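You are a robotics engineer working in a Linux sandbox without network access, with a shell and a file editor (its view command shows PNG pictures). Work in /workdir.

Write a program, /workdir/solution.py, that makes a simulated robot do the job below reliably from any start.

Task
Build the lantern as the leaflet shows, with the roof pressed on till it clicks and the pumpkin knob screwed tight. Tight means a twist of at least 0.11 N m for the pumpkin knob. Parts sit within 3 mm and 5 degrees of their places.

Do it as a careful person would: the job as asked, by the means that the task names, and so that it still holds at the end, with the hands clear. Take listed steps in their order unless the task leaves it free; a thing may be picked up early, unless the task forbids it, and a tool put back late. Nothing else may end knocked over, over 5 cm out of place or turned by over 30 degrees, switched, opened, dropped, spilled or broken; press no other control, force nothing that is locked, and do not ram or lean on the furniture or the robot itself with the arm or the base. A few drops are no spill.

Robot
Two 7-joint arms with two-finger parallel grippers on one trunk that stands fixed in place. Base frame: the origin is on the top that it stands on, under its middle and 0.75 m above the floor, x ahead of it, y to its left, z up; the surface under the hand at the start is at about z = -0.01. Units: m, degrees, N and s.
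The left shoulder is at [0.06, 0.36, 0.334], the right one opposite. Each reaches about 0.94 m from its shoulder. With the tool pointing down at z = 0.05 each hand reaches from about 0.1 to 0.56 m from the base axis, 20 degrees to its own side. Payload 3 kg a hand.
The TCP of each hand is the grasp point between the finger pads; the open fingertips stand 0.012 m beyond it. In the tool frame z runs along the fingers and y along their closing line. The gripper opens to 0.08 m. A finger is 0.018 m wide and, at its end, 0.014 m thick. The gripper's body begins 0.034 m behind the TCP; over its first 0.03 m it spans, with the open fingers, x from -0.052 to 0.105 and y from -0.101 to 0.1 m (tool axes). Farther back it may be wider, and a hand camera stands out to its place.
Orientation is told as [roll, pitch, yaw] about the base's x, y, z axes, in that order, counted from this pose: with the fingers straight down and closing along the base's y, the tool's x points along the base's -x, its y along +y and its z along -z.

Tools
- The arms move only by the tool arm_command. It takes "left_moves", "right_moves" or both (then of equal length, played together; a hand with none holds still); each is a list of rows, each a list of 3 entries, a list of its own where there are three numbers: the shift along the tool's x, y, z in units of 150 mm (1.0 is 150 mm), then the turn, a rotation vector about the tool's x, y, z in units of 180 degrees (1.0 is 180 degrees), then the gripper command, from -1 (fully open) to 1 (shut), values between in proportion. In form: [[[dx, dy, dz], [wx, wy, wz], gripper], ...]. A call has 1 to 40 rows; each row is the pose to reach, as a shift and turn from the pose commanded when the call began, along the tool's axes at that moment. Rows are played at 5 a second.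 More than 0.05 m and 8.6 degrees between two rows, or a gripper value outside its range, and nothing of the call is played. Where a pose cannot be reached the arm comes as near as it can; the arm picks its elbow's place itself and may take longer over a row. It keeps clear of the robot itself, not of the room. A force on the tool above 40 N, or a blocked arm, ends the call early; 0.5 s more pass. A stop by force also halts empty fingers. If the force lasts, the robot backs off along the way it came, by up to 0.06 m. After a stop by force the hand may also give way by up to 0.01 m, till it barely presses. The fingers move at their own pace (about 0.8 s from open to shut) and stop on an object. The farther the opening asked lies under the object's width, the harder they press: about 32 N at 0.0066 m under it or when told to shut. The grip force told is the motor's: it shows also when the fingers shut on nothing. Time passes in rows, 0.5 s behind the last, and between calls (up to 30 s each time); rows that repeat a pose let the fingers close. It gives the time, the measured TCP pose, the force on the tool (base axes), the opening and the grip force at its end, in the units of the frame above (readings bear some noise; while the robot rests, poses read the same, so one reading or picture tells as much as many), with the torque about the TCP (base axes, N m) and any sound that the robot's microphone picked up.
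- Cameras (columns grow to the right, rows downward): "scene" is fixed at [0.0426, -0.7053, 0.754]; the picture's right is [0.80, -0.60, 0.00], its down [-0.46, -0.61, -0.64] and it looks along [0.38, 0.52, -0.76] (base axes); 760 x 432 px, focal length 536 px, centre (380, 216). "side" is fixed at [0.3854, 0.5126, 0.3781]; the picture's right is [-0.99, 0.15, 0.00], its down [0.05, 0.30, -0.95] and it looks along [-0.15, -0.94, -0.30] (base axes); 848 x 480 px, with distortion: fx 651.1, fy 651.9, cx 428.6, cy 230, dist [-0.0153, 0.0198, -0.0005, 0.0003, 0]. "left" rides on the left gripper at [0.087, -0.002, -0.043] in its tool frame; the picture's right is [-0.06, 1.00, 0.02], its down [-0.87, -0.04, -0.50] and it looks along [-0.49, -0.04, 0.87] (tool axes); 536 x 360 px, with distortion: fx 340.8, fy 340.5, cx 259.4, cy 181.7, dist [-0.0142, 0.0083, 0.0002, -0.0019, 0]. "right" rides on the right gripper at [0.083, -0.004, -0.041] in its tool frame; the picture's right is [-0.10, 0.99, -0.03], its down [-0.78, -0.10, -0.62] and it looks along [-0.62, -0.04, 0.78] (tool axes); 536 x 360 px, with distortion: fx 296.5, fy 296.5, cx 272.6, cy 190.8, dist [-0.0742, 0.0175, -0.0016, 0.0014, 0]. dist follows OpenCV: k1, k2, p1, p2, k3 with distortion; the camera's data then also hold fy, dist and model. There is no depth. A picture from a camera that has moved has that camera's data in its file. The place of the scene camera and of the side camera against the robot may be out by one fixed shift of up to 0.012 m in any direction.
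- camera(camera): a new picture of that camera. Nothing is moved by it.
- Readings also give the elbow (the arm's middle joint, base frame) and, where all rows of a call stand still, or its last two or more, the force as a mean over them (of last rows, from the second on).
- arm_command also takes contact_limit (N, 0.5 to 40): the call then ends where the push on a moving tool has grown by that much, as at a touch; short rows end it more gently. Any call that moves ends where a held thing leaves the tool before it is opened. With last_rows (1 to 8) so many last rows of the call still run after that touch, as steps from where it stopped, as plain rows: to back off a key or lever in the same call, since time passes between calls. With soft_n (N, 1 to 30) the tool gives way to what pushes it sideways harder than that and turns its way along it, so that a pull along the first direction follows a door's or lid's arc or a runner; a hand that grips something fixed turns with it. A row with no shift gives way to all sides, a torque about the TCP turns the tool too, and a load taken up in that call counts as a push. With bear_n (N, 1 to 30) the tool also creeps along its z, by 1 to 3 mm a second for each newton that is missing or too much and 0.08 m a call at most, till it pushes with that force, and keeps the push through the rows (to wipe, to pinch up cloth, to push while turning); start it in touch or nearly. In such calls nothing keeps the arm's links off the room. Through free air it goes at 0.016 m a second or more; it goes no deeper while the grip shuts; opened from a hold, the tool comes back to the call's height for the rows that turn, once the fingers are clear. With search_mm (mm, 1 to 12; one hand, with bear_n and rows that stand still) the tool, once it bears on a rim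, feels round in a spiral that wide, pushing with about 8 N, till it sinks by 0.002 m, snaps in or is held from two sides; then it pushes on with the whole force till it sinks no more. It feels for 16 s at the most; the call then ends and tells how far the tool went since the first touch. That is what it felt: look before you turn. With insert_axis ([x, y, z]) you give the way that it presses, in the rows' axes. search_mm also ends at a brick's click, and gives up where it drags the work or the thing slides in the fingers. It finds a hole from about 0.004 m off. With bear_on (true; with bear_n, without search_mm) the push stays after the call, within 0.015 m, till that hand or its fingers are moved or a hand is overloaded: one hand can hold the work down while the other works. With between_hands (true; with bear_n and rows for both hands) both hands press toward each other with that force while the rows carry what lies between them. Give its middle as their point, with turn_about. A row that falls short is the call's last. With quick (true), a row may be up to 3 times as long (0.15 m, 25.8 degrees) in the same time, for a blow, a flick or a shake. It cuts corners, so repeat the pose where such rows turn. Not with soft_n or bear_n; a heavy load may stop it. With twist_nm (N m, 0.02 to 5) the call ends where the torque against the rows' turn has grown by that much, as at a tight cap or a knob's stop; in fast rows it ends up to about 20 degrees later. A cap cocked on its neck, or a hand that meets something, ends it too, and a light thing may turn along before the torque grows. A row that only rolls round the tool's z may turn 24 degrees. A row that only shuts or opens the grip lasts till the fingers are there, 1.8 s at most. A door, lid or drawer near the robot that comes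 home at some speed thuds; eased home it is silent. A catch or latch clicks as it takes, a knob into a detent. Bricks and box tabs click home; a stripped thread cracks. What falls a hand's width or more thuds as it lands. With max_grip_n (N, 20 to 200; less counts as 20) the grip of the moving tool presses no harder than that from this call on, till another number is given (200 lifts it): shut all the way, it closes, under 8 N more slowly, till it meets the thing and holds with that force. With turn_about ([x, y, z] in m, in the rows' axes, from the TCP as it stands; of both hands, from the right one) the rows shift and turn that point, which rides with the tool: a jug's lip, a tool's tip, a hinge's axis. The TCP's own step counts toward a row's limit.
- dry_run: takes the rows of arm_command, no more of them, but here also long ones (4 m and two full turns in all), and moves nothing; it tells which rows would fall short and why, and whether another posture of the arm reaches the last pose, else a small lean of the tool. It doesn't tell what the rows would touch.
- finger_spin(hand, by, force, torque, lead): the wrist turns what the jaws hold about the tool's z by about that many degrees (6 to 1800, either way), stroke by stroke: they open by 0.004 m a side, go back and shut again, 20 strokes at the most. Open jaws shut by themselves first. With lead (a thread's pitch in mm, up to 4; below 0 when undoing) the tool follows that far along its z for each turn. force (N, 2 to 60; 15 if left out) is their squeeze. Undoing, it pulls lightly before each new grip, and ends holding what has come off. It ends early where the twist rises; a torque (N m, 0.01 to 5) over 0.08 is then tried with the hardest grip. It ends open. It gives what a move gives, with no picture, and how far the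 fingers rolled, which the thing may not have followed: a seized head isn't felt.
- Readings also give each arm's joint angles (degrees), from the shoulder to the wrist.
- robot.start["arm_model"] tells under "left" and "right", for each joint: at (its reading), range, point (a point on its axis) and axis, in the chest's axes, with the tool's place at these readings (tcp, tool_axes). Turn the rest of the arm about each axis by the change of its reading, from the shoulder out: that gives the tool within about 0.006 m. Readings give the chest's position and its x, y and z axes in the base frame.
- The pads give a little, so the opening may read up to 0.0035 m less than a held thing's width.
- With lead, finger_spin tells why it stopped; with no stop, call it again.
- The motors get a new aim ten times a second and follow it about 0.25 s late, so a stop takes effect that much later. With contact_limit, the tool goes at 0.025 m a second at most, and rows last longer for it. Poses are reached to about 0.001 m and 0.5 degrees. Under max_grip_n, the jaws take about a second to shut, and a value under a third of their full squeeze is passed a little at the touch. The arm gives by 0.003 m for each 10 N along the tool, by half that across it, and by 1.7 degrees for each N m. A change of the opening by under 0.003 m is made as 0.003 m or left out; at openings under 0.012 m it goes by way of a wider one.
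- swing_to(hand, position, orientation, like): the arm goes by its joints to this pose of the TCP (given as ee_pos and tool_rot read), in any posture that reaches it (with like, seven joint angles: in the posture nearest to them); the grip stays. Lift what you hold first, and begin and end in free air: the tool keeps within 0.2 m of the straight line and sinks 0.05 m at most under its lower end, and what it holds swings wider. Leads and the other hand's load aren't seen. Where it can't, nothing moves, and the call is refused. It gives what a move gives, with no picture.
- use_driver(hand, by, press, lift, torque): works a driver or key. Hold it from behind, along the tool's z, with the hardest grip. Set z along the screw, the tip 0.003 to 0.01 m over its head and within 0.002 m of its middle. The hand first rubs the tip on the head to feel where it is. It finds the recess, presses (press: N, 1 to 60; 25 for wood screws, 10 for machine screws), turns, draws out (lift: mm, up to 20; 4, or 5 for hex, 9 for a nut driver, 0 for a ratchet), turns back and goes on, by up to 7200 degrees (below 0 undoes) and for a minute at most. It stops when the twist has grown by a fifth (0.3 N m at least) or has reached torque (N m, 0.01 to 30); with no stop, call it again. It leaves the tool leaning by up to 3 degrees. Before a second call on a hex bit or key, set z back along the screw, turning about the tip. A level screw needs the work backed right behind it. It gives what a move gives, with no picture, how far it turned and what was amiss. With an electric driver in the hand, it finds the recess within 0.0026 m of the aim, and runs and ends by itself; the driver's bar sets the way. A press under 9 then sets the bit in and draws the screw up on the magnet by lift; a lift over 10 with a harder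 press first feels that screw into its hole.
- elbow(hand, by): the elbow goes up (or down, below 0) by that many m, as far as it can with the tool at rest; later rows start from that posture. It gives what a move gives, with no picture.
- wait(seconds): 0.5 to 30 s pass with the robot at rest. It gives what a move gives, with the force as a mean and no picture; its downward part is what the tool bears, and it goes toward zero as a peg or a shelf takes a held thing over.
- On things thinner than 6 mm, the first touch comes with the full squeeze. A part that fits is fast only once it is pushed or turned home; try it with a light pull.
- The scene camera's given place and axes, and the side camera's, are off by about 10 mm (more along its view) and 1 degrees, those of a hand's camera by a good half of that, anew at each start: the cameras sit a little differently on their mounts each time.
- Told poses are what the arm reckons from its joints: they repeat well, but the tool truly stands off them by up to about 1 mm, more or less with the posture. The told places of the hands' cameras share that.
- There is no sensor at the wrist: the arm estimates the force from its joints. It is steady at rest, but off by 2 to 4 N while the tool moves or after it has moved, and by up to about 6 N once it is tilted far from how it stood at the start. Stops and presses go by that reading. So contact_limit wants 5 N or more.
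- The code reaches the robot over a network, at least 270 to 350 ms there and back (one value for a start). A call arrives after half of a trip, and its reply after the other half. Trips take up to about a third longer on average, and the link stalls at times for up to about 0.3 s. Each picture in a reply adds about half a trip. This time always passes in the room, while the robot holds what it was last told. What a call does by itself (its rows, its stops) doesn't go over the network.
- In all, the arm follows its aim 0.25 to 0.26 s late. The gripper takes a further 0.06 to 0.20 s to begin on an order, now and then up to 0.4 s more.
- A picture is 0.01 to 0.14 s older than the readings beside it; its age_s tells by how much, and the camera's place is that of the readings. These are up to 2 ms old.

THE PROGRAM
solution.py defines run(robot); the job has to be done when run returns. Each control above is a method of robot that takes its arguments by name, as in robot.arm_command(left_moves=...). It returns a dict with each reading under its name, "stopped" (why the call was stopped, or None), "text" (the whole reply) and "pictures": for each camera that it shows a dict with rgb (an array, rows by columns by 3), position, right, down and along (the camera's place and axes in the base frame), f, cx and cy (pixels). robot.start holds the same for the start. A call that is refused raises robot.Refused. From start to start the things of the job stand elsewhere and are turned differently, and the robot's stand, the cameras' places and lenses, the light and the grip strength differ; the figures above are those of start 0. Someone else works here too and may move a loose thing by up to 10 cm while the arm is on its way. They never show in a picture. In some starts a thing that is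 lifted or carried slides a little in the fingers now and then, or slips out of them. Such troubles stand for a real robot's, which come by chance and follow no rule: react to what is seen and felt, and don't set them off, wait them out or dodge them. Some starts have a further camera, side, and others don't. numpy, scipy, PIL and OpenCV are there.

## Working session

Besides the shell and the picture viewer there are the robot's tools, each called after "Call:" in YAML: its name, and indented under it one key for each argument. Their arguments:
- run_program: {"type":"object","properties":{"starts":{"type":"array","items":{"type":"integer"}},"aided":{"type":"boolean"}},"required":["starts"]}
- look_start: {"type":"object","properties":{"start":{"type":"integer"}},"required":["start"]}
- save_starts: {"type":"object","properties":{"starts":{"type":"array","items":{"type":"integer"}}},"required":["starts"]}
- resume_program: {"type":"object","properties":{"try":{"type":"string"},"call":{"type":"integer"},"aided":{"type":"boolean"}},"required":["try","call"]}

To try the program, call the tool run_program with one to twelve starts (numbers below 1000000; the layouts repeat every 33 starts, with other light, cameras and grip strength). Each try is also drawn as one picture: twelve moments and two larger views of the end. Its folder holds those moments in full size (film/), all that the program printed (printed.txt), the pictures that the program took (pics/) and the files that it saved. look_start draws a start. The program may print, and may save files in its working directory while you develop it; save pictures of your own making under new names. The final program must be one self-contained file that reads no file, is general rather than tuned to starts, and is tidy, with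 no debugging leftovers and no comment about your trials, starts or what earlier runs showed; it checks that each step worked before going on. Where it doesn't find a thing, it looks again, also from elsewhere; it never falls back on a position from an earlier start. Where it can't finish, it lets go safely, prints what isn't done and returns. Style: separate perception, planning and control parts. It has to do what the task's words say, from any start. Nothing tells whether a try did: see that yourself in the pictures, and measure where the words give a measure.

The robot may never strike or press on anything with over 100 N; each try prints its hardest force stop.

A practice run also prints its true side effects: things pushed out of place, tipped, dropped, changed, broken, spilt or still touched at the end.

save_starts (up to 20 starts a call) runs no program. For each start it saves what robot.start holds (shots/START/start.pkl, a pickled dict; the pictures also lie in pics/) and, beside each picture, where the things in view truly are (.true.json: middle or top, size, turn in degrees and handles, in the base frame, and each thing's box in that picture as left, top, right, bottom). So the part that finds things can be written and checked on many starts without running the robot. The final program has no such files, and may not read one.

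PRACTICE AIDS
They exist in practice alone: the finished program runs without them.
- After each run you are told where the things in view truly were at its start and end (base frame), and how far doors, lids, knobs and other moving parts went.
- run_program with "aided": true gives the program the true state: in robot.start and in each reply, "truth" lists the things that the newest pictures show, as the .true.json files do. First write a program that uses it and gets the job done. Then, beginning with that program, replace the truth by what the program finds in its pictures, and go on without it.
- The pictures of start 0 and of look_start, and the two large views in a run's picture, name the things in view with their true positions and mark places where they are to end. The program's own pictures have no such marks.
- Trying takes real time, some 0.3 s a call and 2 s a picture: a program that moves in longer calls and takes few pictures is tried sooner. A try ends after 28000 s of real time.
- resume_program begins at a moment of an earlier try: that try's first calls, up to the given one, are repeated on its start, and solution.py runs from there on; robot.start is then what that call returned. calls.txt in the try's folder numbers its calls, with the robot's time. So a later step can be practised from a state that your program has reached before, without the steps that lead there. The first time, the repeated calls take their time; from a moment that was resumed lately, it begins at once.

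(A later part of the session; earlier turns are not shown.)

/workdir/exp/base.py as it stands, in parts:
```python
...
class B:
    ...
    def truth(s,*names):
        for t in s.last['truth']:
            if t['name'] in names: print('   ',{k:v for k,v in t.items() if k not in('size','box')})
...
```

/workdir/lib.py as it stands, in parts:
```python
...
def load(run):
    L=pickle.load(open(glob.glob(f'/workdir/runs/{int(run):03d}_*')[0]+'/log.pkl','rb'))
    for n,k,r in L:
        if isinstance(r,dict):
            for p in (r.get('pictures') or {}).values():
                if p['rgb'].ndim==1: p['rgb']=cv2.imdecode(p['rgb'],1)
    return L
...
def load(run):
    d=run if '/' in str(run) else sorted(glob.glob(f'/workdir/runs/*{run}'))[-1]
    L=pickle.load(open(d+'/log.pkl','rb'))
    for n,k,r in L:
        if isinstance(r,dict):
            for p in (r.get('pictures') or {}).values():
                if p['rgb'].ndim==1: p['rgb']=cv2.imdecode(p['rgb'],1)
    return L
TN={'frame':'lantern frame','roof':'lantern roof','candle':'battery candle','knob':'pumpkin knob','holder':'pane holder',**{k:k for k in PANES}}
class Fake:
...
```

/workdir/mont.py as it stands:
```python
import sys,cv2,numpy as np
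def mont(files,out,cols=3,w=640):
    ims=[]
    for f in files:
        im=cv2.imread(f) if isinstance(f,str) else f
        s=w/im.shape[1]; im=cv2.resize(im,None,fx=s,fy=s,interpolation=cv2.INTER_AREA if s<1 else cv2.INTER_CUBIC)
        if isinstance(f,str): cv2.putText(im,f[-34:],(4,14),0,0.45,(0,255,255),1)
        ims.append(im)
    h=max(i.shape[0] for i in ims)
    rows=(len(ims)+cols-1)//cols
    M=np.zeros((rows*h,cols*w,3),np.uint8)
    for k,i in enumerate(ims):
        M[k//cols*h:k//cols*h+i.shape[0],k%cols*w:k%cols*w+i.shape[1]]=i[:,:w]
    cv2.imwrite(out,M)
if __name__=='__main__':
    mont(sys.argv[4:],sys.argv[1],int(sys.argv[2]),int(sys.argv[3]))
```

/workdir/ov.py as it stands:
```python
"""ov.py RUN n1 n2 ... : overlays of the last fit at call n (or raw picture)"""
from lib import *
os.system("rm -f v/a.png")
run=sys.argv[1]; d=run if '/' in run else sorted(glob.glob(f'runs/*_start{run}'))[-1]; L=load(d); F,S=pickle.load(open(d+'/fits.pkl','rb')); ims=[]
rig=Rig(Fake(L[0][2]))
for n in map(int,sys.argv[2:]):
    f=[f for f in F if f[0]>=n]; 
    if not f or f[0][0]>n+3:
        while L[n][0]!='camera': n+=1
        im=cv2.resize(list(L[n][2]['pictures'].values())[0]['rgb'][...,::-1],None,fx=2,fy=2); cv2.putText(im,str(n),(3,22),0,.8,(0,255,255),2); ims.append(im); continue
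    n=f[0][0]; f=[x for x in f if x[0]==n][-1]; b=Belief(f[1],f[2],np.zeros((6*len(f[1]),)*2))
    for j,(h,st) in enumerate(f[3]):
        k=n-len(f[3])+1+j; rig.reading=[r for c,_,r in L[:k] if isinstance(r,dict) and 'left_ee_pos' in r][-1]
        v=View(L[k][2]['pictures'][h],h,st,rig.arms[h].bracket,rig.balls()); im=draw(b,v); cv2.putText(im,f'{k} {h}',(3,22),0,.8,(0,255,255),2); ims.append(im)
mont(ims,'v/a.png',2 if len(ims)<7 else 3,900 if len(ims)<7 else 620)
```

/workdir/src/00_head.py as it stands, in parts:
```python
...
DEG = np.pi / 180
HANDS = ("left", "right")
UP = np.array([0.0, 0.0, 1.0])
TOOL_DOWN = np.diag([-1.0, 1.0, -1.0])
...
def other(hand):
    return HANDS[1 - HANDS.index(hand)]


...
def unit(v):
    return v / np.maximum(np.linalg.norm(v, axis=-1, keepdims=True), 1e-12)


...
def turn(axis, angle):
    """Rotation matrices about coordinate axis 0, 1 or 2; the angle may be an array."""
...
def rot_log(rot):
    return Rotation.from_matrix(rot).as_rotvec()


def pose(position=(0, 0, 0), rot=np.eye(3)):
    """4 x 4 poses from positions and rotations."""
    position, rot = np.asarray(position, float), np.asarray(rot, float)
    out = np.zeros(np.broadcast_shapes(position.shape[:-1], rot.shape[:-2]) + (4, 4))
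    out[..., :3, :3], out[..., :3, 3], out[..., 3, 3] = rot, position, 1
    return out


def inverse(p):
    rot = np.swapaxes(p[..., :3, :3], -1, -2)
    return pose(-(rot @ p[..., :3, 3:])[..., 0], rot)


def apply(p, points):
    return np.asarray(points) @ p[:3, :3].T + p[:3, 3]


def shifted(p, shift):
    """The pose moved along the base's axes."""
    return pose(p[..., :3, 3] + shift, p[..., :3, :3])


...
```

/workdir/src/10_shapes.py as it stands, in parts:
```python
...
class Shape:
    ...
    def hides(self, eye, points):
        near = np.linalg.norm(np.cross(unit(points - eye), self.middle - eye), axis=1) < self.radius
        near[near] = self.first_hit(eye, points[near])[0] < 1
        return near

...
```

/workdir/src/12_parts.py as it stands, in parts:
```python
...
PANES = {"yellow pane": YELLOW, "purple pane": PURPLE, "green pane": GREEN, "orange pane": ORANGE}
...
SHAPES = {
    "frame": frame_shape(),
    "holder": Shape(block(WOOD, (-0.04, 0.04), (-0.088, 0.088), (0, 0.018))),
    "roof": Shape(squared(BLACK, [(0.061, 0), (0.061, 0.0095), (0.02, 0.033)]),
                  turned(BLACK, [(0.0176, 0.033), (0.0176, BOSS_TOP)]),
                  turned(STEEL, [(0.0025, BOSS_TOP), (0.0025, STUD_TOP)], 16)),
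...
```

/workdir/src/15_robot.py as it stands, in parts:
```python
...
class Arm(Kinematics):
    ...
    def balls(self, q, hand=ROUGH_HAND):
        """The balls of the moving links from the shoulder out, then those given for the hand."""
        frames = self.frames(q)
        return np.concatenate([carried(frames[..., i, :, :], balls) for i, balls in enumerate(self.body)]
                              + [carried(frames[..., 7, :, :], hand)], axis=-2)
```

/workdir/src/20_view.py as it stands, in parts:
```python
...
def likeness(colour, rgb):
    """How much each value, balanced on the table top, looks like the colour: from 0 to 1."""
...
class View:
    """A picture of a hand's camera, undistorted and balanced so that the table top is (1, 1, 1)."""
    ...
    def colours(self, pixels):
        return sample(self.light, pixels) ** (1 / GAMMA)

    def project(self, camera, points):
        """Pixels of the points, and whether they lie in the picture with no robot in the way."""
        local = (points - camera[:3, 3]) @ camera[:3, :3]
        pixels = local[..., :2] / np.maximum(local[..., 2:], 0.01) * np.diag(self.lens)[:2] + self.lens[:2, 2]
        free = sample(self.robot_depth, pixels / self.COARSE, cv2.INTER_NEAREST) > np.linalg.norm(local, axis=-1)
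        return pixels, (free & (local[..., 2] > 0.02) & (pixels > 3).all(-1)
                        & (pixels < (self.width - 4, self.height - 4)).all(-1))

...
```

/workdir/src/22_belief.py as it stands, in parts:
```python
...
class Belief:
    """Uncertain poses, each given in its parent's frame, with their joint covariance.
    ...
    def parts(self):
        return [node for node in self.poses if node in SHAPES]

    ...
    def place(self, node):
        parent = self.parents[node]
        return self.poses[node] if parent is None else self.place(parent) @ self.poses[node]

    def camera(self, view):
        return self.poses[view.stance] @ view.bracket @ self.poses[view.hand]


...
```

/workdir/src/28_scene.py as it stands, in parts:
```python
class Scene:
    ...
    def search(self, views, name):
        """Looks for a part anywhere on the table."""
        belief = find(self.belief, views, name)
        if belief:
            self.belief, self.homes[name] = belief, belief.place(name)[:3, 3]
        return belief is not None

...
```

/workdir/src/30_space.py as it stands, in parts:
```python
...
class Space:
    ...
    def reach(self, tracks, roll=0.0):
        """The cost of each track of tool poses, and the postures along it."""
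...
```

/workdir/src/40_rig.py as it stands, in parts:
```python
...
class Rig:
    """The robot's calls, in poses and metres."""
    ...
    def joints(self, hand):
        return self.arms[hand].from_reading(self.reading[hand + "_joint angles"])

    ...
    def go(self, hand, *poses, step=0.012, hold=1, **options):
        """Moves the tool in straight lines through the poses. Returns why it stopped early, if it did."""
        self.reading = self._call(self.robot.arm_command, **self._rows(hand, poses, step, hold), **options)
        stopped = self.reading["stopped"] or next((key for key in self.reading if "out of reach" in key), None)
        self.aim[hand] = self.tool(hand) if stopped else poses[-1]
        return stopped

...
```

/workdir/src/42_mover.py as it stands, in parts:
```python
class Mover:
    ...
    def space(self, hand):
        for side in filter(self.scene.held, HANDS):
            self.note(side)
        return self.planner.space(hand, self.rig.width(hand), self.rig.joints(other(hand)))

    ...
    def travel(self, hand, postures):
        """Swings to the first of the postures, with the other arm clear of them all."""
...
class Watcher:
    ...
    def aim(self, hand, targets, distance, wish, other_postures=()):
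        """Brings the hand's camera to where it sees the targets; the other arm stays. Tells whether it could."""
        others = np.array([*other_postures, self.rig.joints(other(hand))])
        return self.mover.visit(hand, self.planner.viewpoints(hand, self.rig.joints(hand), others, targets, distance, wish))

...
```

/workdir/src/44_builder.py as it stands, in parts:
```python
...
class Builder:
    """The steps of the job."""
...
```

View /workdir/v/a.png

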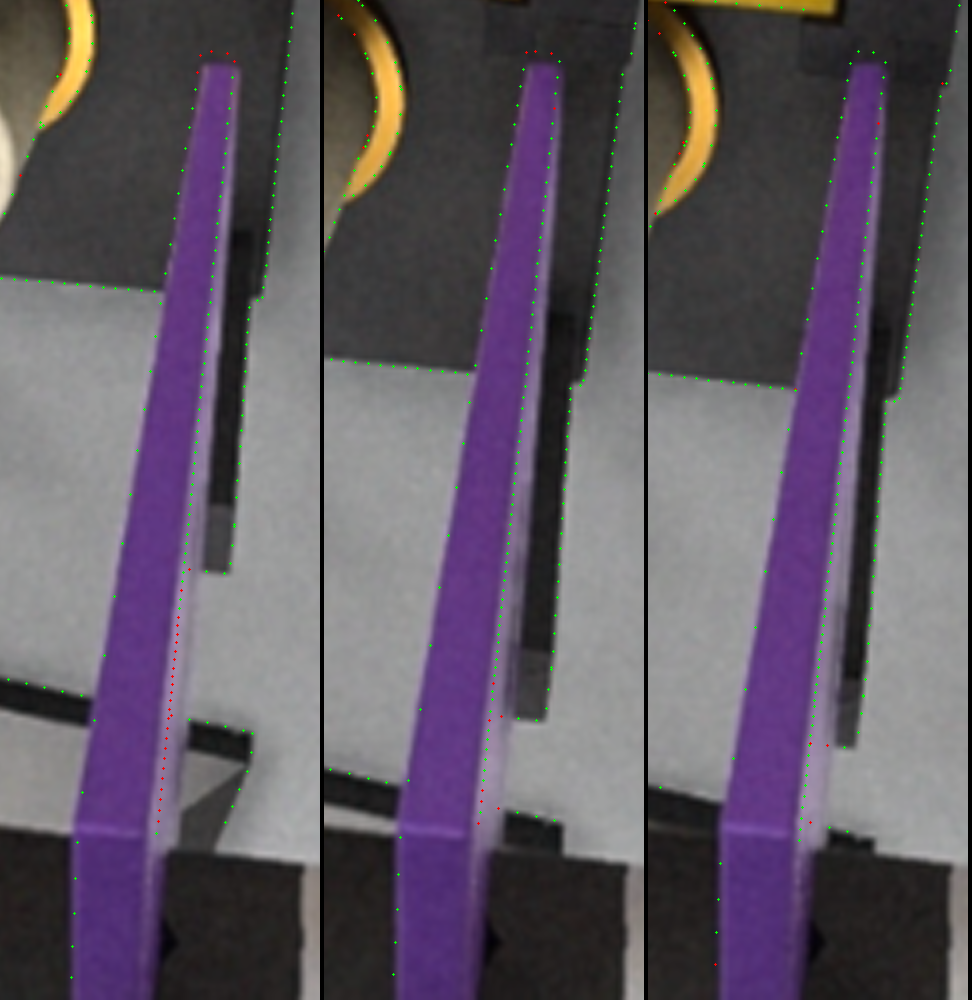

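```bash
cd /workdir && cat >> lib.py <<'E'
def rundir(run): return run if '/' in run else sorted(glob.glob(f'/workdir/runs/*_start{run}'))[-1]
def looks(d,every=1):
    """(call, belief, view, truth) for all looks of a run"""
    L=load(d); F,S=pickle.load(open(d+'/fits.pkl','rb')); rig=Rig(Fake(L[0][2])); F={f[0]:f for f in F}
    for n,f in list(F.items())[::every]:
        if len(f[3])>2: continue
        b=Belief(f[1],f[2],np.zeros((6*len(f[1]),)*2))
        for j,(h,st) in enumerate(f[3]):
            k=n-len(f[3])+1+j; rig.reading=[r for c,_,r in L[:k] if isinstance(r,dict) and 'left_ee_pos' in r][-1]
            yield k,b,View(L[k][2]['pictures'][h],h,st,rig.arms[h].bracket,rig.balls()),L[k][2].get('truth')
E
cat > t8.py <<'E'
from lib import *
R={p:[] for p in PANES}
for d in sorted(glob.glob('runs/022*'))[1:7]:
    for k,b,v,T in looks(d,2):
        cam=b.camera(v)
        for p in PANES:
            pl=b.place(p); eye=apply(inverse(pl),cam[:3,3]); s=np.sign(eye[1])
            pts=np.array([(x,s*.0015,z) for x in(-.033,.033) for z in(.02,.04,.066)])
            px,sh=v.project(cam,apply(pl,pts))
            for c in b.parts():
                if c!=p:
                    rel=inverse(b.place(c))@pl; sh&=~SHAPES[c].hides(apply(rel,eye),apply(rel,pts))
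            ang=np.arcsin(abs(unit(eye-pts)[:,1]))/DEG; wide=np.sin(ang*DEG)*.011/np.linalg.norm(eye-pts,axis=1)*v.lens[0,0]
            for a,l in zip(ang[sh&(wide>.7)],likeness(PANES[p],v.colours(px))[sh&(wide>.7)]): R[p].append((a,l))
for p,r in R.items():
    r=np.array(r); print(p)
    for a,z in zip((0,2,4,6,8,10,13,16,20,30),(2,4,6,8,10,13,16,20,30,90)):
        m=(r[:,0]>=a)&(r[:,0]<z); print('  ',a,z,m.sum(),np.percentile(r[m,1],[15,50,85]).round(2) if m.any() else '',end=';')
    print()
E
python3 t8.py; ./sh 3 | sed -n '/STEP orange/,/#425/p' | grep -v ' camera ' | cut -c1-190 | tail -32
```

```text
yellow pane
   0 2 34 [0.51 0.88 1.  ];   2 4 27 [0.   0.83 1.  ];   4 6 27 [0.37 1.   1.  ];   6 8 20 [1. 1. 1.];   8 10 20 [0.05 1.   1.  ];   10 13 106 [0.55 1.   1.  ];   13 16 80 [1. 1. 1.];   16 20 55 [1. 1. 1.];   20 30 241 [0.84 1.   1.  ];   30 90 586 [1. 1. 1.];
purple pane
   0 2 22 [0.3  0.96 1.  ];   2 4 29 [0.   0.   0.74];   4 6 37 [0.  0.2 1. ];   6 8 12 [0.   0.   0.24];   8 10 58 [0.   0.   0.76];   10 13 67 [0.   0.12 1.  ];   13 16 68 [0.12 1.   1.  ];   16 20 50 [0.71 1.   1.  ];   20 30 243 [0. 1. 1.];   30 90 422 [0.89 1.   1.  ];
green pane
   0 2 16 [0.72 0.97 1.  ];   2 4 35 [0. 1. 1.];   4 6 32 [0.   0.14 0.32];   6 8 84 [0.   0.29 1.  ];   8 10 63 [0.   0.48 1.  ];   10 13 46 [0.   0.95 1.  ];   13 16 68 [0.   0.39 1.  ];   16 20 39 [0.04 0.72 1.  ];   20 30 123 [0.69 1.   1.  ];   30 90 513 [1. 1. 1.];
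orange pane
   0 2 21 [0.24 0.49 1.  ];   2 4 40 [0.   0.34 1.  ];   4 6 29 [0. 1. 1.];   6 8 19 [0. 1. 1.];   8 10 22 [0.   0.98 1.  ];   10 13 68 [0.   0.78 1.  ];   13 16 70 [0.   0.37 1.  ];   16 20 78 [0.49 1.   1.  ];   20 30 109 [0.82 1.   1.  ];   30 90 322 [1. 1. 1.];
  #425 swing_to left 678.8 [0.2856,-0.2164,0.1633] [-0.2,-0.2,167.2] q [  64   24    5  112   -3   44 -122] dq 4 F [-2.2,0.1,-0.2] -0.02 g 0.0199 0.1 
STEP orange pane at 433 cpu 69
  PLAN orange pane [('left',1.1,[-67,33,-2,-111,2,145,123]),None]
  #434 go left 696.0 [0.2359,-0.0817,0.3032] [2.2,2.3,-64.6] q [ 67  -9   2 133  -2  59   5]  F [-0.3,-0.2,0.3] -0.13 g 0.0199 0.1 
  #435 swing_to left 700.0 [0.2856,-0.2168,0.1634] [-0.3,-0.1,167.0] q [  64   24    5  111   -3   45 -122] dq 3 F [-1.3,-0.2,1.3] -0.08 g 0.0199 0.1 
  update holder=42/42 roof=20/21 knob=12/14 candle=39/53 yellow=14/23 purple=29/29 green=28/32 *orange=17/44 frame=128/198
  update holder=42/42 roof=20/21 knob=12/14 candle=38/53 yellow=14/22 purple=29/29 green=26/32 *orange=11/45 frame=129/167
  #438 swing_to left 704.1 [0.3231,-0.1698,0.3231] [0.8,19.4,155.3] q [  62    1    4  123  -18   42 -127] dq 4 F [0.1,-1.1,-0.2] -0.05 g 0.0199 0.0 
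  #441 swing_to left 709.8 [0.269,-0.0667,0.3029] [2.2,2.1,-84.4] q [ 62 -10   3 134  -3  57 -18] dq 3 F [-0.9,-1.1,0.7] -0.13 g 0.0199 0.1 
  find frame [0.67 0.67 0.67 0.67]
Setback: the orange pane was not where it had been
STEP orange pane at 443 cpu 75
  PLAN orange pane [('left',1.1,[-67,33,-1,-111,1,145,123]),None]
  #444 go left 717.3 [0.2691,-0.0668,0.3029] [2.2,2.2,-84.5] q [ 62 -10   3 134  -3  57 -18]  F [-1.0,-1.0,0.6] -0.13 g 0.0199 0.1 
  #445 swing_to left 720.8 [0.2849,-0.2164,0.1634] [0.0,-0.1,167.6] q [  64   24    5  112   -3   44 -122] dq 3 F [-1.0,0.9,1.5] 0.16 g 0.0199 0.0 
  update holder=42/42 roof=19/20 knob=12/13 candle=40/54 yellow=14/23 purple=29/29 green=29/33 *orange=15/45 frame=129/199
  update holder=42/42 roof=19/20 knob=12/13 candle=39/54 yellow=14/23 purple=29/29 green=28/33 *orange=10/46 frame=127/167
  #448 swing_to left 724.8 [0.3228,-0.1693,0.3234] [0.7,19.3,155.2] q [  62    1    4  123  -18   42 -127] dq 4 F [-1.1,-1.3,1.7] -0.15 g 0.0199 0.0 
  #451 swing_to left 730.5 [0.269,-0.0671,0.3033] [2.2,2.2,-84.6] q [ 62 -10   3 134  -3  57 -18] dq 3 F [-1.5,0.2,1.4] 0.03 g 0.0199 0.1 
  find frame [0.71 0.69 0.69 0.69]
Setback: the orange pane was not where it had been
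STEP orange pane at 453 cpu 80
  PLAN orange pane [('left',1.1,[-67,33,-1,-111,1,145,123]),None]
  #454 go left 738.2 [0.2692,-0.0671,0.3034] [2.2,2.2,-84.7] q [ 62 -10   3 134  -3  57 -18]  F [-1.5,0.3,1.4] 0.03 g 0.0199 0.0 
  #455 swing_to left 741.8 [0.2851,-0.217,0.1635] [-0.1,0.0,167.8] q [  64   24    5  112   -3   44 -122] dq 3 F [-1.8,0.4,2.3] 0.0 g 0.0199 0.1 
  update holder=43/43 roof=19/20 knob=12/13 candle=39/54 yellow=13/23 purple=28/28 green=30/33 *orange=17/45 frame=127/198
  update holder=43/43 roof=19/20 knob=12/13 candle=39/54 yellow=14/22 purple=28/28 green=29/33 *orange=12/47 frame=122/167
  #458 swing_to left 745.8 [0.3228,-0.1698,0.3231] [0.8,19.1,155.2] q [  62    1    3  123  -18   42 -127] dq 4 F [0.2,-0.1,-0.3] -0.13 g 0.0199 0.1 
  #461 swing_to left 751.5 [0.2693,-0.0671,0.3039] [2.1,2.2,-84.6] q [ 62 -10   3 134  -3  57 -18] dq 2 F [-0.6,-0.4,0.7] -0.1 g 0.0199 0.0 
  find frame [0.68 0.68 0.68 0.68]
Setback: the orange pane was not where it had been
Done: ['candle','yellow pane','purple pane','green pane']
```

```bash
cd /workdir && ./sh 3 | sed -n '/#388/,/#416/p' | grep -v ' camera ' | cut -c1-190 | head -24; python3 ov.py 3 398 405
```

```text
  update *frame=72/91+57/87 holder=34/34+55/58 roof=15/15+0/0 knob=2/6+15/15 candle=41/60+8/17 yellow=16/24+0/0 purple=28/29+3/4 green=28/39+10/10 *orange=61/108+64/69
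  misfit orange pane [[-0.28,0.16,0.37],[-0.34,-0.13,0.12],[-0.31,0.02,0.25],[-0.3,0.01,0.25]]
  #389 go left 614.5 [0.2862,-0.2174,0.1588] [0.2,-10.1,168.2] q [  58   28    9  106    5   52 -128]  F [0.1,1.3,1.2] 0.05 g 0.0031 33.0 
  update *frame=72/95+58/87 holder=34/34+55/58 roof=15/15+0/0 knob=4/8+14/15 candle=42/61+7/17 yellow=16/23+0/0 purple=29/29+3/4 green=23/37+10/10 *orange=61/110+64/66
  misfit orange pane [[-0.25,0.03,-0.47],[-0.34,-0.36,0.09],[-0.3,-0.16,-0.19],[-0.29,-0.16,-0.18]]
  #393 go left 620.0 [0.2865,-0.2175,0.1584] [0.6,-10.5,168.5] q [  58   28   10  106    6   52 -129]  F [-1.9,0.5,1.3] -0.01 g 0.0031 32.9 
  update *frame=70/92+61/88 holder=34/34+55/58 roof=12/12+0/0 knob=2/6+14/15 candle=40/59+7/17 yellow=17/24+0/0 purple=29/29+3/4 green=25/38+10/10 *orange=66/109+64/68
  #397 go left 624.6 [0.2875,-0.2174,0.1542] [0.6,-10.4,168.6] q [  58   28   10  107    6   51 -129]  F [-1.4,-1.4,4.5] -0.08 g 0.0031 32.8 
  update *frame=69/87+59/88 holder=37/37+55/58 roof=12/13+0/1 knob=0/5+14/15 candle=41/60+7/15 yellow=17/24+0/0 purple=28/28+2/4 green=27/39+10/10 *orange=70/103+61/64
  depth orange pane [[-1.35,0.21,1.91],[-1.35,0.24,2.48],[-1.35,0.22,2.21],[-1.35,0.22,2.19]]
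  #401 go left 628.5 [0.2876,-0.2177,0.1539] [0.6,-10.5,168.5] q [  57   28   10  106    5   52 -128]  F [0.6,0.0,2.5] 0.0 g 0.0031 32.6 {'stopped': "stopped in row 3 (left hand): the force 
  #402 go left 630.0 [0.2862,-0.2169,0.1536] [0.5,-10.4,168.5] q [  57   28   10  107    5   51 -128]  F [-0.6,0.9,1.8] -0.12 g 0.016 0.0 
  #403 go left 632.2 [0.2948,-0.2186,0.2132] [0.5,-10.4,168.5] q [  56   24   11  104    5   59 -128]  F [-1.1,-0.3,-0.6] -0.14 g 0.016 0.1 
  update frame=72/123+42/73 holder=39/40+54/58 roof=40/43+0/16 knob=14/15+12/15 candle=34/44+0/6 yellow=15/21+0/7 purple=25/25+2/16 green=25/27+10/10 *orange=26/52+7/38
  update frame=73/124+43/73 holder=39/40+54/58 roof=40/44+0/16 knob=14/15+13/15 candle=34/44+0/6 yellow=15/21+0/7 purple=25/25+2/16 green=26/27+10/10 *orange=32/52+8/38
  #407 swing_to right 638.3 [0.4907,-0.3603,0.5395] [0.0,-5.1,0.0] q [  0 -25   0 115   0  85   0] dq 0 F [2.1,-2.3,-1.2] -0.03 g 0.016 0.1 
  #408 swing_to left 640.3 [0.3213,-0.1604,0.3227] [0.8,19.2,175.3] q [  61    2    6  120  -22   50 -104] dq 7 F [-0.8,-0.2,0.8] -0.11 g 0.016 0.1 
  #411 swing_to left 646.0 [0.2355,-0.0816,0.3036] [2.1,2.0,-64.7] q [ 65  -9   4 133  -2  58   5] dq 4 F [1.3,-1.1,0.9] -0.12 g 0.016 0.0 
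  find frame [0.66 0.66 0.66 0.65]
Setback: the orange pane was not where it had been
STEP orange pane at 413 cpu 59
  PLAN orange pane [('left',1.1,[-67,33,-2,-111,2,145,123]),None]
  #414 go left 653.6 [0.2355,-0.0818,0.3035] [2.1,2.0,-64.8] q [ 65  -9   4 133  -2  58   5]  F [1.4,-1.0,0.7] -0.13 g 0.0199 0.0 
  #415 swing_to left 657.7 [0.2848,-0.2172,0.1624] [-0.2,0.1,167.2] q [  64   24    5  112   -3   44 -122] dq 3 F [-1.0,0.3,1.8] -0.03 g 0.0199 0.1 
```

View /workdir/v/a.png

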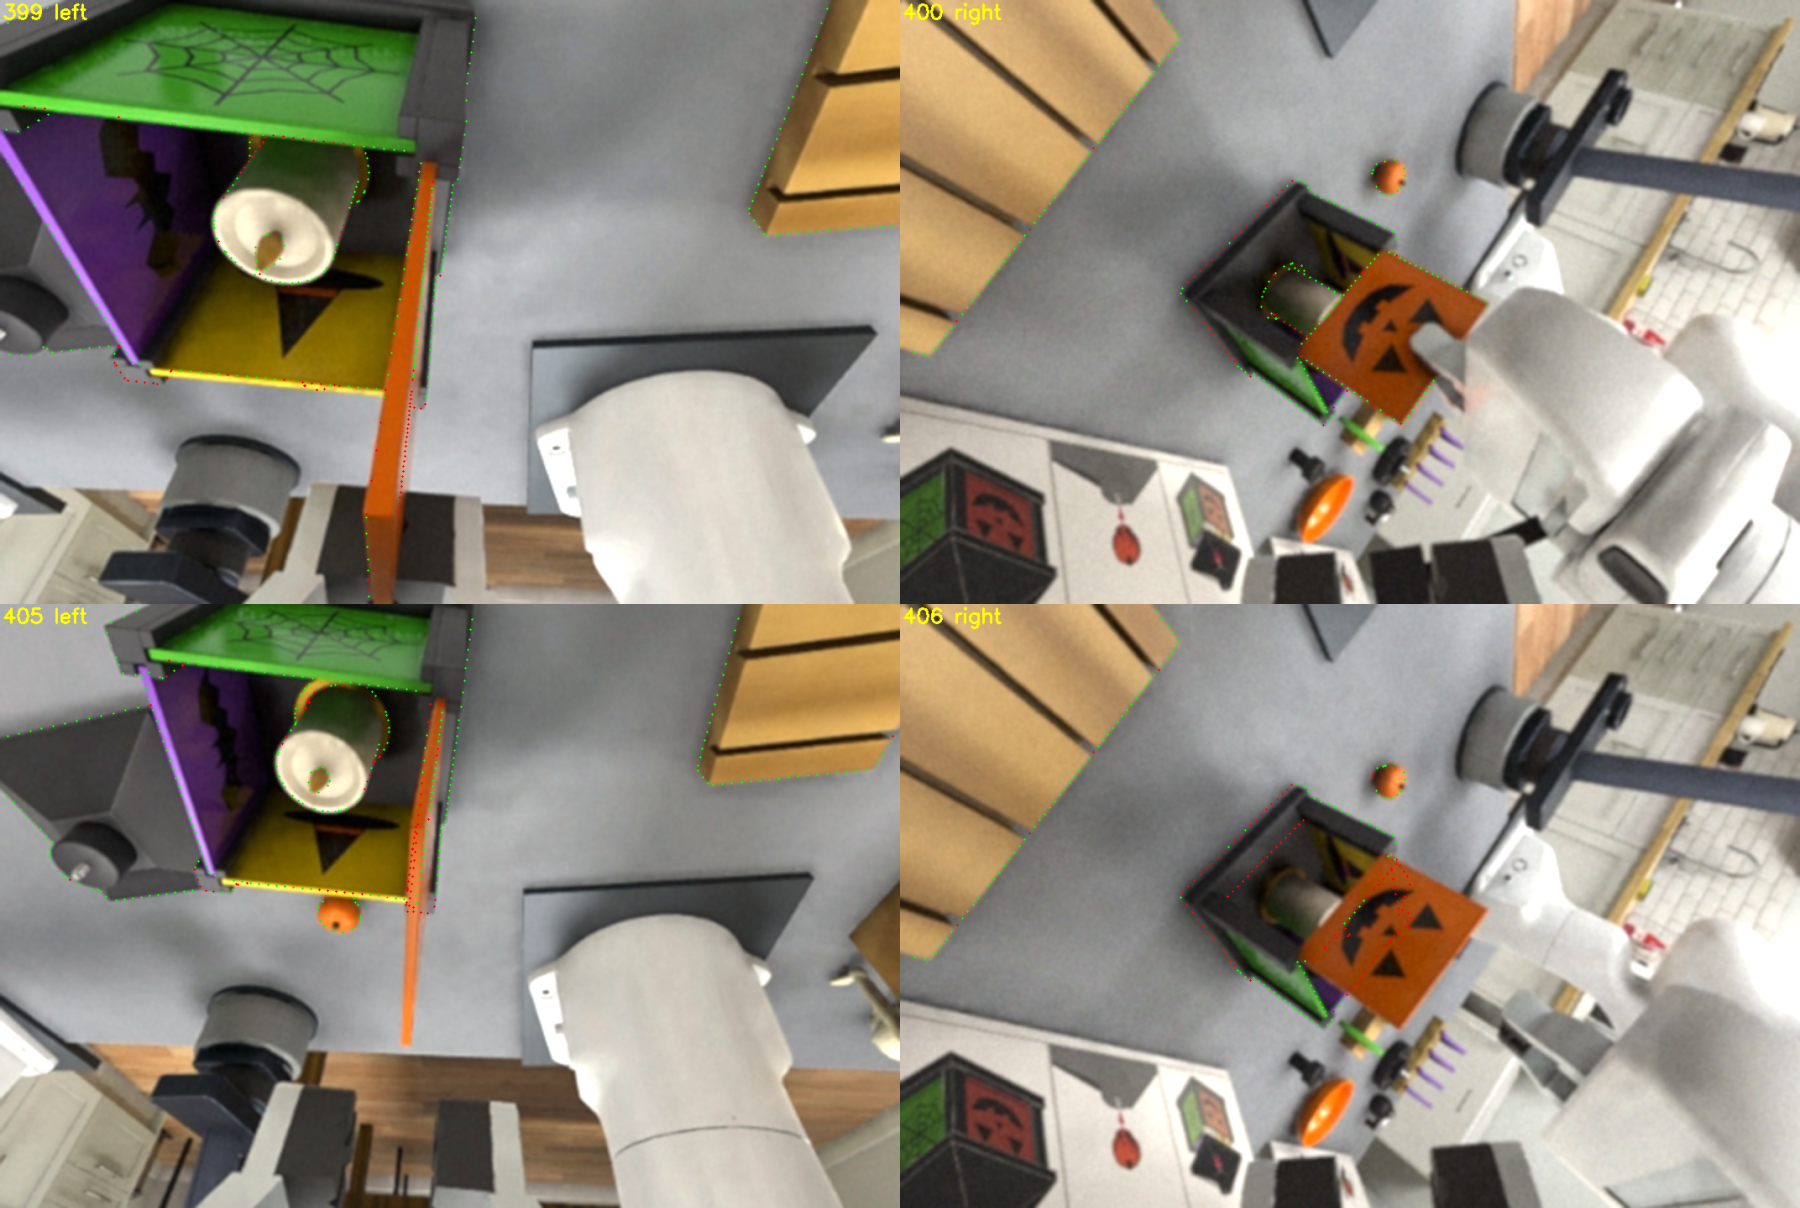

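```bash
cd /workdir && (./sh 0; ./sh 6) | grep -B6 'dry_run.*short' | grep -E 'dry_run|swing_to' | cut -c1-520 | head -14; ls exp old; cat p5 t5.py t5lib.py
```

```text
  #70 swing_to left 116.2 [0.0988,-0.133,0.1908] [-14.9,-3.6,-107.9] q [ 53   6  29 135  17  45 -39] dq 0 F [-0.3,0.0,-0.9] 0.02 g 0.054 0.0 
  #71 swing_to left 118.6 [0.0798,-0.1981,0.1059] [0.1,-35.0,-120.0] q [ 33  36  55 139  30 -11 -76] dq 6 F [0.2,0.1,-1.6] 0.06 g 0.054 0.1 
  #74 dry_run left {'left hand would fall short': "row 4,5,6 (row 4: the arm would meet the robot's body; short by 0.009 m and 0.0 degrees; no clear posture reaches the last pose from here)"}
  #78 swing_to left 138.3 [0.4916,0.3592,0.5389] [0.0,-5.1,0.1] q [  0 -25   0 115   0  85   0] dq 0 F [-1.0,0.8,0.2] 0.02 g 0.054 0.1 
  #79 swing_to right 141.3 [0.3218,-0.4471,0.2558] [18.6,47.2,-21.6] q [-22 -10  -6 143  13  95  -3] dq 0 F [2.3,0.0,-0.3] 0.34 g 0.054 0.1 
  #80 swing_to right 144.1 [0.1723,-0.1855,0.1479] [23.3,61.2,29.9] q [ 28   2   5 157  26  82  -2] dq 16 F [1.1,-1.4,-3.0] -0.01 g 0.054 0.1 
  #81 swing_to right 146.4 [0.1119,-0.1841,0.0823] [-0.3,60.2,44.6] q [ 72  14 -10 155  17  72   1] dq 1 F [0.0,-1.2,-1.6] 0.18 g 0.054 0.1 
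  #84 dry_run right {'right hand would fall short': "row 4,5,6 (row 4: the arm would meet the robot's body; short by 0.01 m and 0.0 degrees; no clear posture reaches the last pose from here)"}
  #88 swing_to right 167.2 [0.0485,-0.2271,0.4279] [-15.7,10.6,61.6] q [ 71 -72  17 152   4 114  12] dq 1 F [1.2,0.3,0.8] 0.03 g 0.054 0.0 
  #89 swing_to right 169.4 [-0.0807,-0.2124,0.285] [-13.8,37.3,136.3] q [110 -40  32 158   2  94 -12] dq 1 F [-1.4,-0.7,0.6] 0.32 g 0.054 0.0 
  #90 swing_to right 171.5 [-0.1027,-0.3907,0.1331] [32.5,44.0,-117.4] q [148  -6  48 163   0  74 -35] dq 3 F [-0.7,0.2,0.9] 0.27 g 0.054 0.1 
  #91 swing_to right 174.2 [-0.0125,-0.2003,0.0825] [-0.4,60.0,149.5] q [113  13  17 158 -21  71   0] dq 3 F [-1.5,0.7,-0.2] 0.23 g 0.054 0.1 
  #94 dry_run right {'right hand would fall short': "row 2,3,4,5,6 (row 2: the arm would meet the robot's body; short by 0.015 m and 0.0 degrees; no clear posture reaches the last pose from here)"}
  #104 swing_to right 208.3 [-0.0153,-0.7843,0.5393] [0.2,-4.9,-100.3] q [-98 -25  -2 115  -1  85   1] dq 2 F [0.2,-0.3,1.3] 0.09 g 0.054 0.1 
exp:
base.py
dev.py
e1.py
e2.py
e3.py
fit2.py
quiet.py
s1.py
s2.py
swingtest.py

old:
020_start0
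020_start1
020_start2
020_start3
021_start0
021_start1
021_start2
021_start3
021_start6
021_start7
20_view.py
30_arm.py
dims.py
t1.py
t2.py
t3.py
t4.py
t5.py
t6.py
t7.py
#!/bin/bash
echo $@ | tr ' ' '\n' | xargs -P2 -I{} sh -c 'python3 t5.py {} > /tmp/p5_{}.txt 2>&1'; for n in $@; do cat /tmp/p5_$n.txt; done
from t5lib import *
for n in map(int,sys.argv[1:]):
    pl=truth_scene(n); sc=pl.scene; b=sc.belief; t=time.time(); out=[]
    for name in SEATS:
        o=''; m=pl.shove(name)
        if m:
            c=b.parents[m.name]; s=m.place[:3,3]-b.place(m.name)[:3,3]; b.poses[c]=shifted(b.poses[c],s); o+='SHOVE %s by %s %s %s; '%(c,m.name,(s[:2]/MM).round(),desc(m))
        m=pl.transfer(name,b.place(name),sc.seat(name))
        if price(m)>4 and name not in PANES:
            r=pl.relay(name)
            if price(r)+1<price(m): o+=desc(r)+'>>'; b.put(name,None,r.place,ON_TABLE); m=pl.transfer(name,b.place(name),sc.seat(name))
        out.append(o+(desc(m) if m else 'NONE')); b.put(name,*SEATS[name],ON_TABLE)
    print(n,'%.0fs'%(time.time()-t),' | '.join(out),flush=True)
import lib; from lib import *
ON_TABLE=on_table("frame")
def truth_scene(n):
    S=pickle.load(open(f'shots/{n}/start.pkl','rb')); T=truth(n); D={t['name']:t for t in T}
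    sc=Scene(); z=D['lantern frame']['foot_top_z'][0]; b=sc.belief; b.poses['table']=pose((0,0,z))
    for k,v in TN.items():
        if v in D: b.put(k,'table',upright(*D[v]['centre'][:2],.007*(k in PANES),D[v]['yaw']*DEG),ON_TABLE)
    pp=np.array([b.poses[k][:3,3] for k in PANES]); b.put('holder','table',upright(*pp.mean(0)[:2],0,yaw_of(b.poses['green pane'])),ON_TABLE)
    for k in PANES:
        l=inverse(b.poses['holder'])@b.poses[k]; b.put(k,'holder',min(HOLDER_SLOTS,key=lambda s:abs(s[1,3]-l[1,3])),ON_TABLE)
    sc.homes={k:b.place(k)[:3,3] for k in('frame','holder')}
    P=[]
    for t in T:
        if t['name'] in TN.values(): continue
        s=np.array(t['size'])/2; X=upright(*t['centre'][:2],z,t['yaw']*DEG)
        if 'leaflet' in t['name']: P.append(apply(X,[(x,-.0965-.004+h*.577,h) for x in np.arange(-.215,.215,.008) for h in np.arange(0,.28,.007)]))
        else: P.append(apply(X,block(0,(-s[0],s[0]),(-s[1],s[1]),(0,min(.165,2*(t['foot_top_z'][1]-z)))).skin(.008)))
    sc.clutter=np.vstack(P)
    return Planner({h:Arm(h,S) for h in HANDS},sc)
def desc(m):
    return '%s%.1f'%(m.hand[0].upper(),m.cost)+''.join(' %s%.0f'%(k,v) for k,v,e in(('t',np.arcsin(m.grasp[2,0])/DEG,1),('r',np.arcsin(m.grasp[2,1])/DEG,1),('s',m.grasp[0,3]/MM,9),('q',m.postures[-1,4]/DEG,30)) if abs(v)>e)
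def seat(name,first=0):
    if name in PANES: return pose(rot=turn(2,(first-list(PANES).index(name))*np.pi/2))@pose((0,SLOT,FLOOR))
    return pose((0,0,{'candle':FLOOR,'roof':ROOF_SEAT,'knob':ROOF_SEAT+BOSS_TOP}[name]))
```

```bash
cd /workdir && cat > t8.py <<'E'
from lib import *
for n in range(33):
    o=[]
    for t in truth(n):
        if t['name'] in TN.values():
            d=np.subtract(t['centre'][:2],(0.06,-0.36)); r=np.hypot(*d)
            if r<0.19 and ('knob' in t['name'] or 'candle' in t['name'] or r<.17): o.append('%s %.3f@%.0f'%(t['name'].split()[-1],r,np.arctan2(d[1],d[0])/DEG))
    if o: print(n,o)
E
python3 t8.py; cat exp/e3.py | head -40; cat exp/base.py | head -40
```

```text
0 ['candle 0.120@93']
3 ['candle 0.157@65']
4 ['candle 0.162@67', 'knob 0.114@-60']
5 ['knob 0.178@71']
6 ['candle 0.140@-34', 'knob 0.118@-88']
7 ['candle 0.163@45', 'knob 0.136@-41']
8 ['knob 0.186@54']
10 ['candle 0.113@-55', 'knob 0.163@41']
11 ['knob 0.145@6']
12 ['pane 0.166@-10']
13 ['candle 0.174@26']
15 ['knob 0.158@41']
16 ['candle 0.129@86', 'knob 0.139@-55']
19 ['knob 0.181@-43']
20 ['knob 0.114@-81']
21 ['knob 0.184@52']
22 ['knob 0.147@16']
23 ['candle 0.176@-104']
24 ['candle 0.139@31']
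25 ['candle 0.171@10', 'knob 0.121@66']
27 ['knob 0.143@48']
28 ['candle 0.155@24', 'knob 0.126@-27']
29 ['knob 0.140@-0']
30 ['candle 0.121@13']
31 ['knob 0.143@-2']
32 ['candle 0.162@-14', 'knob 0.173@42']
def run(robot):
    b=B(robot); h='left'; tell=b.tell
    def short(h,tag):
        T={t['name']:t for t in b.last['truth']}
        print(tag,'cmd %.1f'%(yaw_of(b.cmd[h])/DEG-180),'yaw',b.last[h+'_tool_rot'][2],'Fz',b.last[h+'_contact_force'][2],'Tz',b.last[h+'_torque'][2],b.last[h+'_gripper_width'],b.last[h+'_gripper_force'],'knob',T['pumpkin knob']['yaw'],'frame',T['lantern frame']['yaw'],b.last.get('heard',''),b.last['stopped'] or '')
    b.tell=short
    b.move(h,down(.328,-.1437,.1452,-90),hold=2); b.move(h,down(.328,-.1437,.1452,20),hold=2); b.grip(h,0,max_grip_n=30)
    b.move(h,b.cmd[h]@upright(0,0,0,90*DEG),hold=2,tag='turn')
    for i in range(22):
        b.move(h,b.cmd[h]@upright(0,0,0,4*DEG),hold=3,tag='turn')
    b.grip(h,.045); b.grip(h,0,max_grip_n=200); rel(b,h,[0,0,-5],hold=2)
    for i in range(12):
        b.move(h,b.cmd[h]@upright(0,0,0,4*DEG),hold=3,tag='turn')
    b.grip(h,.045)
import pickle
np.set_printoptions(suppress=True,linewidth=200)
def down(x,y,z,yaw=0,pitch=0,roll=0):
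    return pose((x,y,z),turn(2,yaw*DEG)@turn(1,pitch*DEG)@turn(0,roll*DEG)@TOOL_DOWN)
class B:
    def __init__(s,robot):
        s.r=robot; s.last=robot.start; s.g={h:float(np.clip(1-robot.start[h+'_gripper_width']/0.04,-1,1)) if robot.start[h+'_gripper_force']<5 else 1 for h in HANDS}; s.log=[]
        s.cmd={h:s.pose(h) for h in HANDS}
        if 'arm_model' in robot.start: s.K={h:Kinematics(h,robot.start) for h in HANDS}
    def pose(s,h): return pose(s.last[h+'_ee_pos'],Rotation.from_euler('xyz',s.last[h+'_tool_rot'],degrees=True).as_matrix()@TOOL_DOWN)
    def tell(s,h,tag=''):
        P=s.pose(h);T=s.cmd[h]
        extra={k:v for k,v in s.last.items() if not k.startswith(('left_','right_','chest','left j','right j')) and k not in('text','pictures','truth','time') and v}
        print(tag,h,s.last['time'],P[:3,3].round(4),'err',((P[:3,3]-T[:3,3])*1000).round(1),(rot_log(P[:3,:3]@T[:3,:3].T)/DEG).round(2),s.last[h+'_joint angles'],'F',s.last[h+'_contact_force'],s.last[h+'_torque'],'g',s.last[h+'_gripper_width'],s.last[h+'_gripper_force'],extra or '')
    def move(s,h,T,step=0.04,rstep=8,hold=0,tag='move',**k):
        D=inverse(s.cmd[h])@T; d=D[:3,3]; w=rot_log(D[:3,:3])/DEG
        n=int(max(1,np.ceil(np.linalg.norm(d)/step),np.ceil(np.linalg.norm(w)/rstep)))
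        rows=[[(d*min(1,(i+1)/n)/0.15).tolist(),(w*min(1,(i+1)/n)/180).tolist(),s.g[h]] for i in range(n+hold)]
        s.last=s.r.arm_command(**{h+'_moves':rows},**k)
        s.cmd[h]=T; s.tell(h,tag)
        if s.last['stopped'] or 'bear_n' in k or 'soft_n' in k or gap(T,s.pose(h))[0]>0.01: s.cmd[h]=s.pose(h)
    def grip(s,h,w,**k):
        s.g[h]=1-w/0.04; s.move(h,s.cmd[h],hold=1,tag='grip',**k)
    def wait(s,h,t=0.5):
        s.last=s.r.wait(seconds=t); s.tell(h,'wait')
    def swing(s,h,T,like=None):
        o=Rotation.from_matrix(T[:3,:3]@TOOL_DOWN).as_euler('xyz',degrees=True)
        k={} if like is None else {'like':list(map(float,like))}
        try: s.last=s.r.swing_to(hand=h,position=T[:3,3].tolist(),orientation=o.tolist(),**k); s.cmd[h]=T; s.tell(h,'swing'); return True
        except s.r.Refused as e: print('refused',e)
    def joints(s,h,deg):
        return s.swing(h,s.K[h].tool(s.K[h].from_reading(deg)),deg)
    def pic(s,c,tag=''):
        r=s.r.camera(camera=c); s.log.append((tag,c,r['pictures'][c],{k:v for k,v in s.last.items() if k!='pictures'},r.get('truth')))
        cv2.imwrite('p%02d_%s.png'%(len(s.log)-1,tag),r['pictures'][c]['rgb'][...,::-1]); return r
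    def truth(s,*names):
        for t in s.last['truth']:
            if t['name'] in names: print('   ',{k:v for k,v in t.items() if k not in('size','box')})
    def save(s): pickle.dump(s.log,open('log.pkl','wb'))
```

```bash
cd /workdir && cat > exp/k1.py <<'E'

import pickle,re
DEBUG=lambda *a: None
def run(robot):
    b=Builder(robot); rig=b.rig; rng=np.random.default_rng(int(abs(robot.start['pictures']['left']['position'][0])*1e6)); D=[]
    for hand in HANDS:
        tool = rig.aim[hand]; rig.go(hand, shifted(tool, max(0.42 - tool[2, 3], 0) * UP), step=0.03)
    foot=np.array([.06,-.36,0])
    def probe(h,poses,op):
        here=rig.aim[h]; ax=here[:3,:3]
        rows=[[(((p[:3,3]-here[:3,3])@ax)/.15).tolist(),(rot_log(ax.T@p[:3,:3])/np.pi).tolist(),1-op/.04] for p in poses]
        try: r=robot.dry_run(**{h+'_moves':rows})
        except robot.Refused as e: return -1,str(e)
        t=[v for k,v in r.items() if 'fall short' in k]
        if not t: return len(rows),''
        return int(re.search(r'row (\d+)',t[0])[1])-1,t[0]
    def line(h,bear,z,R,op):
        rad=turn(2,bear)[:,0]; at=lambda r: pose(foot+r*rad+z*UP,R)
        rs=np.arange(.25,.04,-.01); k,t=probe(h,[at(r) for r in rs],op)
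        if 0<k<len(rs):
            r2=np.r_[.25,rs[k-1]+.02,rs[k-1]+.002-np.arange(15)*.001]; k2,t=probe(h,[at(r) for r in r2],op)
            if 2<k2<len(r2): D.append((h,at(r2[k2]+.0005),op,t,rig.joints(h),rig.joints(other(h)))); return
        D.append((h,None,op,t,k,None))
    def goto(h,T):
        c,P=b.planner.space(h,.08).reach(T[None,None])
        if np.isfinite(c[0]): b.mover.travel(h,P[0]); return True
    for h,bears in(('left',(60,85)),('right',(-80,-40,0,40,80))):
      for bear in bears:
        for cam in (0,1):
            yaw=bear*DEG+np.pi*(cam==0)
            try:
                if not goto(h,pose(foot+.33*turn(2,bear*DEG)[:,0]+.36*UP,turn(2,yaw+(0 if h=='left' or cam else rng.choice([-.4,.4])))@TOOL_DOWN)): print('no',h,bear,cam); continue
            except Setback as e: print(e); continue
            for i in range(50 if h=='left' else 28):
                tilt=rng.uniform(0,50)*DEG if cam==0 else rng.uniform(35,75)*DEG
                be=(bear+rng.uniform(-20,20))*DEG; dy=rng.normal(0,25)*DEG
                R=turn(2,be+dy)@turn(1,tilt)@turn(0,rng.normal(0,5)*DEG)@turn(2,np.pi*(cam==0))@TOOL_DOWN
                line(h,be,rng.uniform(0,.06) if rng.random()<.8 else rng.uniform(.06,.15),R,rng.choice([.04,.054]))
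    pickle.dump(D,open('D.pkl','wb')); print(len(D))
E
./mk exp/k1.py
```

```text
(no output)
```

Call:
run_program:
  starts: [0,6]
  aided: true

```text
start 0: the program ran to its end; ended at 370 s after 862 calls; force stops 0; side effects: none; picture: runs/023_start0/film.png
truly, at the start (base frame, m): lantern frame middle [0.293, -0.24, 0.036], turned -95.0 degrees; battery candle middle [0.054, -0.24, 0.026], turned -137.0 degrees; orange pane middle [0.349, 0.002, 0.035], turned 125.0 degrees; green pane middle [0.273, -0.05, 0.035], turned -55.0 degrees; purple pane middle [0.236, -0.076, 0.035], turned -55.0 degrees; yellow pane middle [0.315, -0.021, 0.035], turned 125.0 degrees; lantern roof middle [0.233, -0.436, 0.021], turned -85.0 degrees; pumpkin knob middle [0.328, -0.361, 0.005], turned -142.0 degrees; lantern leaflet middle [0.586, -0.286, 0.123], turned -97.0 degrees; thumb knob middle [0.406, 0.062, 0.01], turned 81.0 degrees; pane holder middle [0.294, -0.036, -0.001], turned -55.0 degrees; green spider leg middle [0.375, 0.139, 0.023], turned -95.0 degrees; sweet dish middle [0.481, 0.188, 0.005], turned 85.0 degrees; green spider leg middle [0.333, 0.142, 0.023], turned -95.0 degrees
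truly, at the end (base frame, m): lantern frame middle [0.293, -0.24, 0.036], turned -95.0 degrees; battery candle middle [0.054, -0.24, 0.026], turned -137.0 degrees; orange pane middle [0.349, 0.002, 0.035], turned 125.0 degrees; green pane middle [0.273, -0.05, 0.035], turned -55.0 degrees; purple pane middle [0.236, -0.076, 0.035], turned -55.0 degrees; yellow pane middle [0.315, -0.021, 0.035], turned 125.0 degrees; lantern roof middle [0.233, -0.436, 0.021], turned -85.0 degrees; pumpkin knob middle [0.328, -0.361, 0.005], turned -142.0 degrees; pane holder middle [0.294, -0.036, -0.001], turned -55.0 degrees; green spider leg middle [0.249, 0.149, 0.023], turned -95.0 degrees; green spider leg middle [0.291, 0.146, 0.023], turned -95.0 degrees; green spider leg middle [0.333, 0.142, 0.023], turned -95.0 degrees
480

start 6: the program ran to its end; ended at 421 s after 844 calls; force stops 0; side effects: none; picture: runs/023_start6/film.png
truly, at the start (base frame, m): lantern frame middle [0.357, -0.325, 0.037], turned -130.0 degrees; battery candle middle [0.176, -0.439, 0.027], turned -105.0 degrees; orange pane middle [0.243, -0.536, 0.036], turned 87.0 degrees; green pane middle [0.339, -0.541, 0.036], turned 87.0 degrees; purple pane middle [0.289, -0.539, 0.036], turned -93.0 degrees; yellow pane middle [0.381, -0.544, 0.036], turned -93.0 degrees; lantern roof middle [0.297, -0.146, 0.022], turned -92.0 degrees; pumpkin knob middle [0.065, -0.478, 0.006], turned 48.0 degrees; skeleton arm middle [0.279, -0.69, 0.087], turned -86.0 degrees; pane holder middle [0.314, -0.54, 0.0], turned -93.0 degrees; thumb knob middle [0.424, -0.017, 0.011], turned 82.0 degrees; skeleton arm middle [0.235, -0.693, 0.087], turned -86.0 degrees; green spider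 leg middle [0.325, 0.048, 0.024], turned -86.0 degrees; sweet dish middle [0.424, 0.098, 0.006], turned 94.0 degrees; limb holder middle [0.235, -0.697, 0.026], turned -86.0 degrees; lantern leaflet middle [0.579, -0.281, 0.124], turned -94.0 degrees
truly, at the end (base frame, m): lantern frame middle [0.357, -0.325, 0.037], turned -130.0 degrees; battery candle middle [0.176, -0.439, 0.027], turned -105.0 degrees; orange pane middle [0.243, -0.536, 0.036], turned 87.0 degrees; green pane middle [0.339, -0.541, 0.036], turned 87.0 degrees; purple pane middle [0.289, -0.539, 0.036], turned -93.0 degrees; yellow pane middle [0.381, -0.544, 0.036], turned -93.0 degrees; lantern roof middle [0.297, -0.146, 0.022], turned -92.0 degrees; pumpkin knob middle [0.065, -0.478, 0.006], turned 48.0 degrees; green spider leg middle [0.199, 0.04, 0.024], turned -86.0 degrees; green spider leg middle [0.241, 0.043, 0.024], turned -86.0 degrees; green spider leg middle [0.283, 0.046, 0.024], turned -86.0 degrees; green leg holder middle [0.26, 0.072, 0.004], turned -86.0 degrees; green spider leg middle [0.325, 0.048, 0.024], turned -86.0 degrees
480
```

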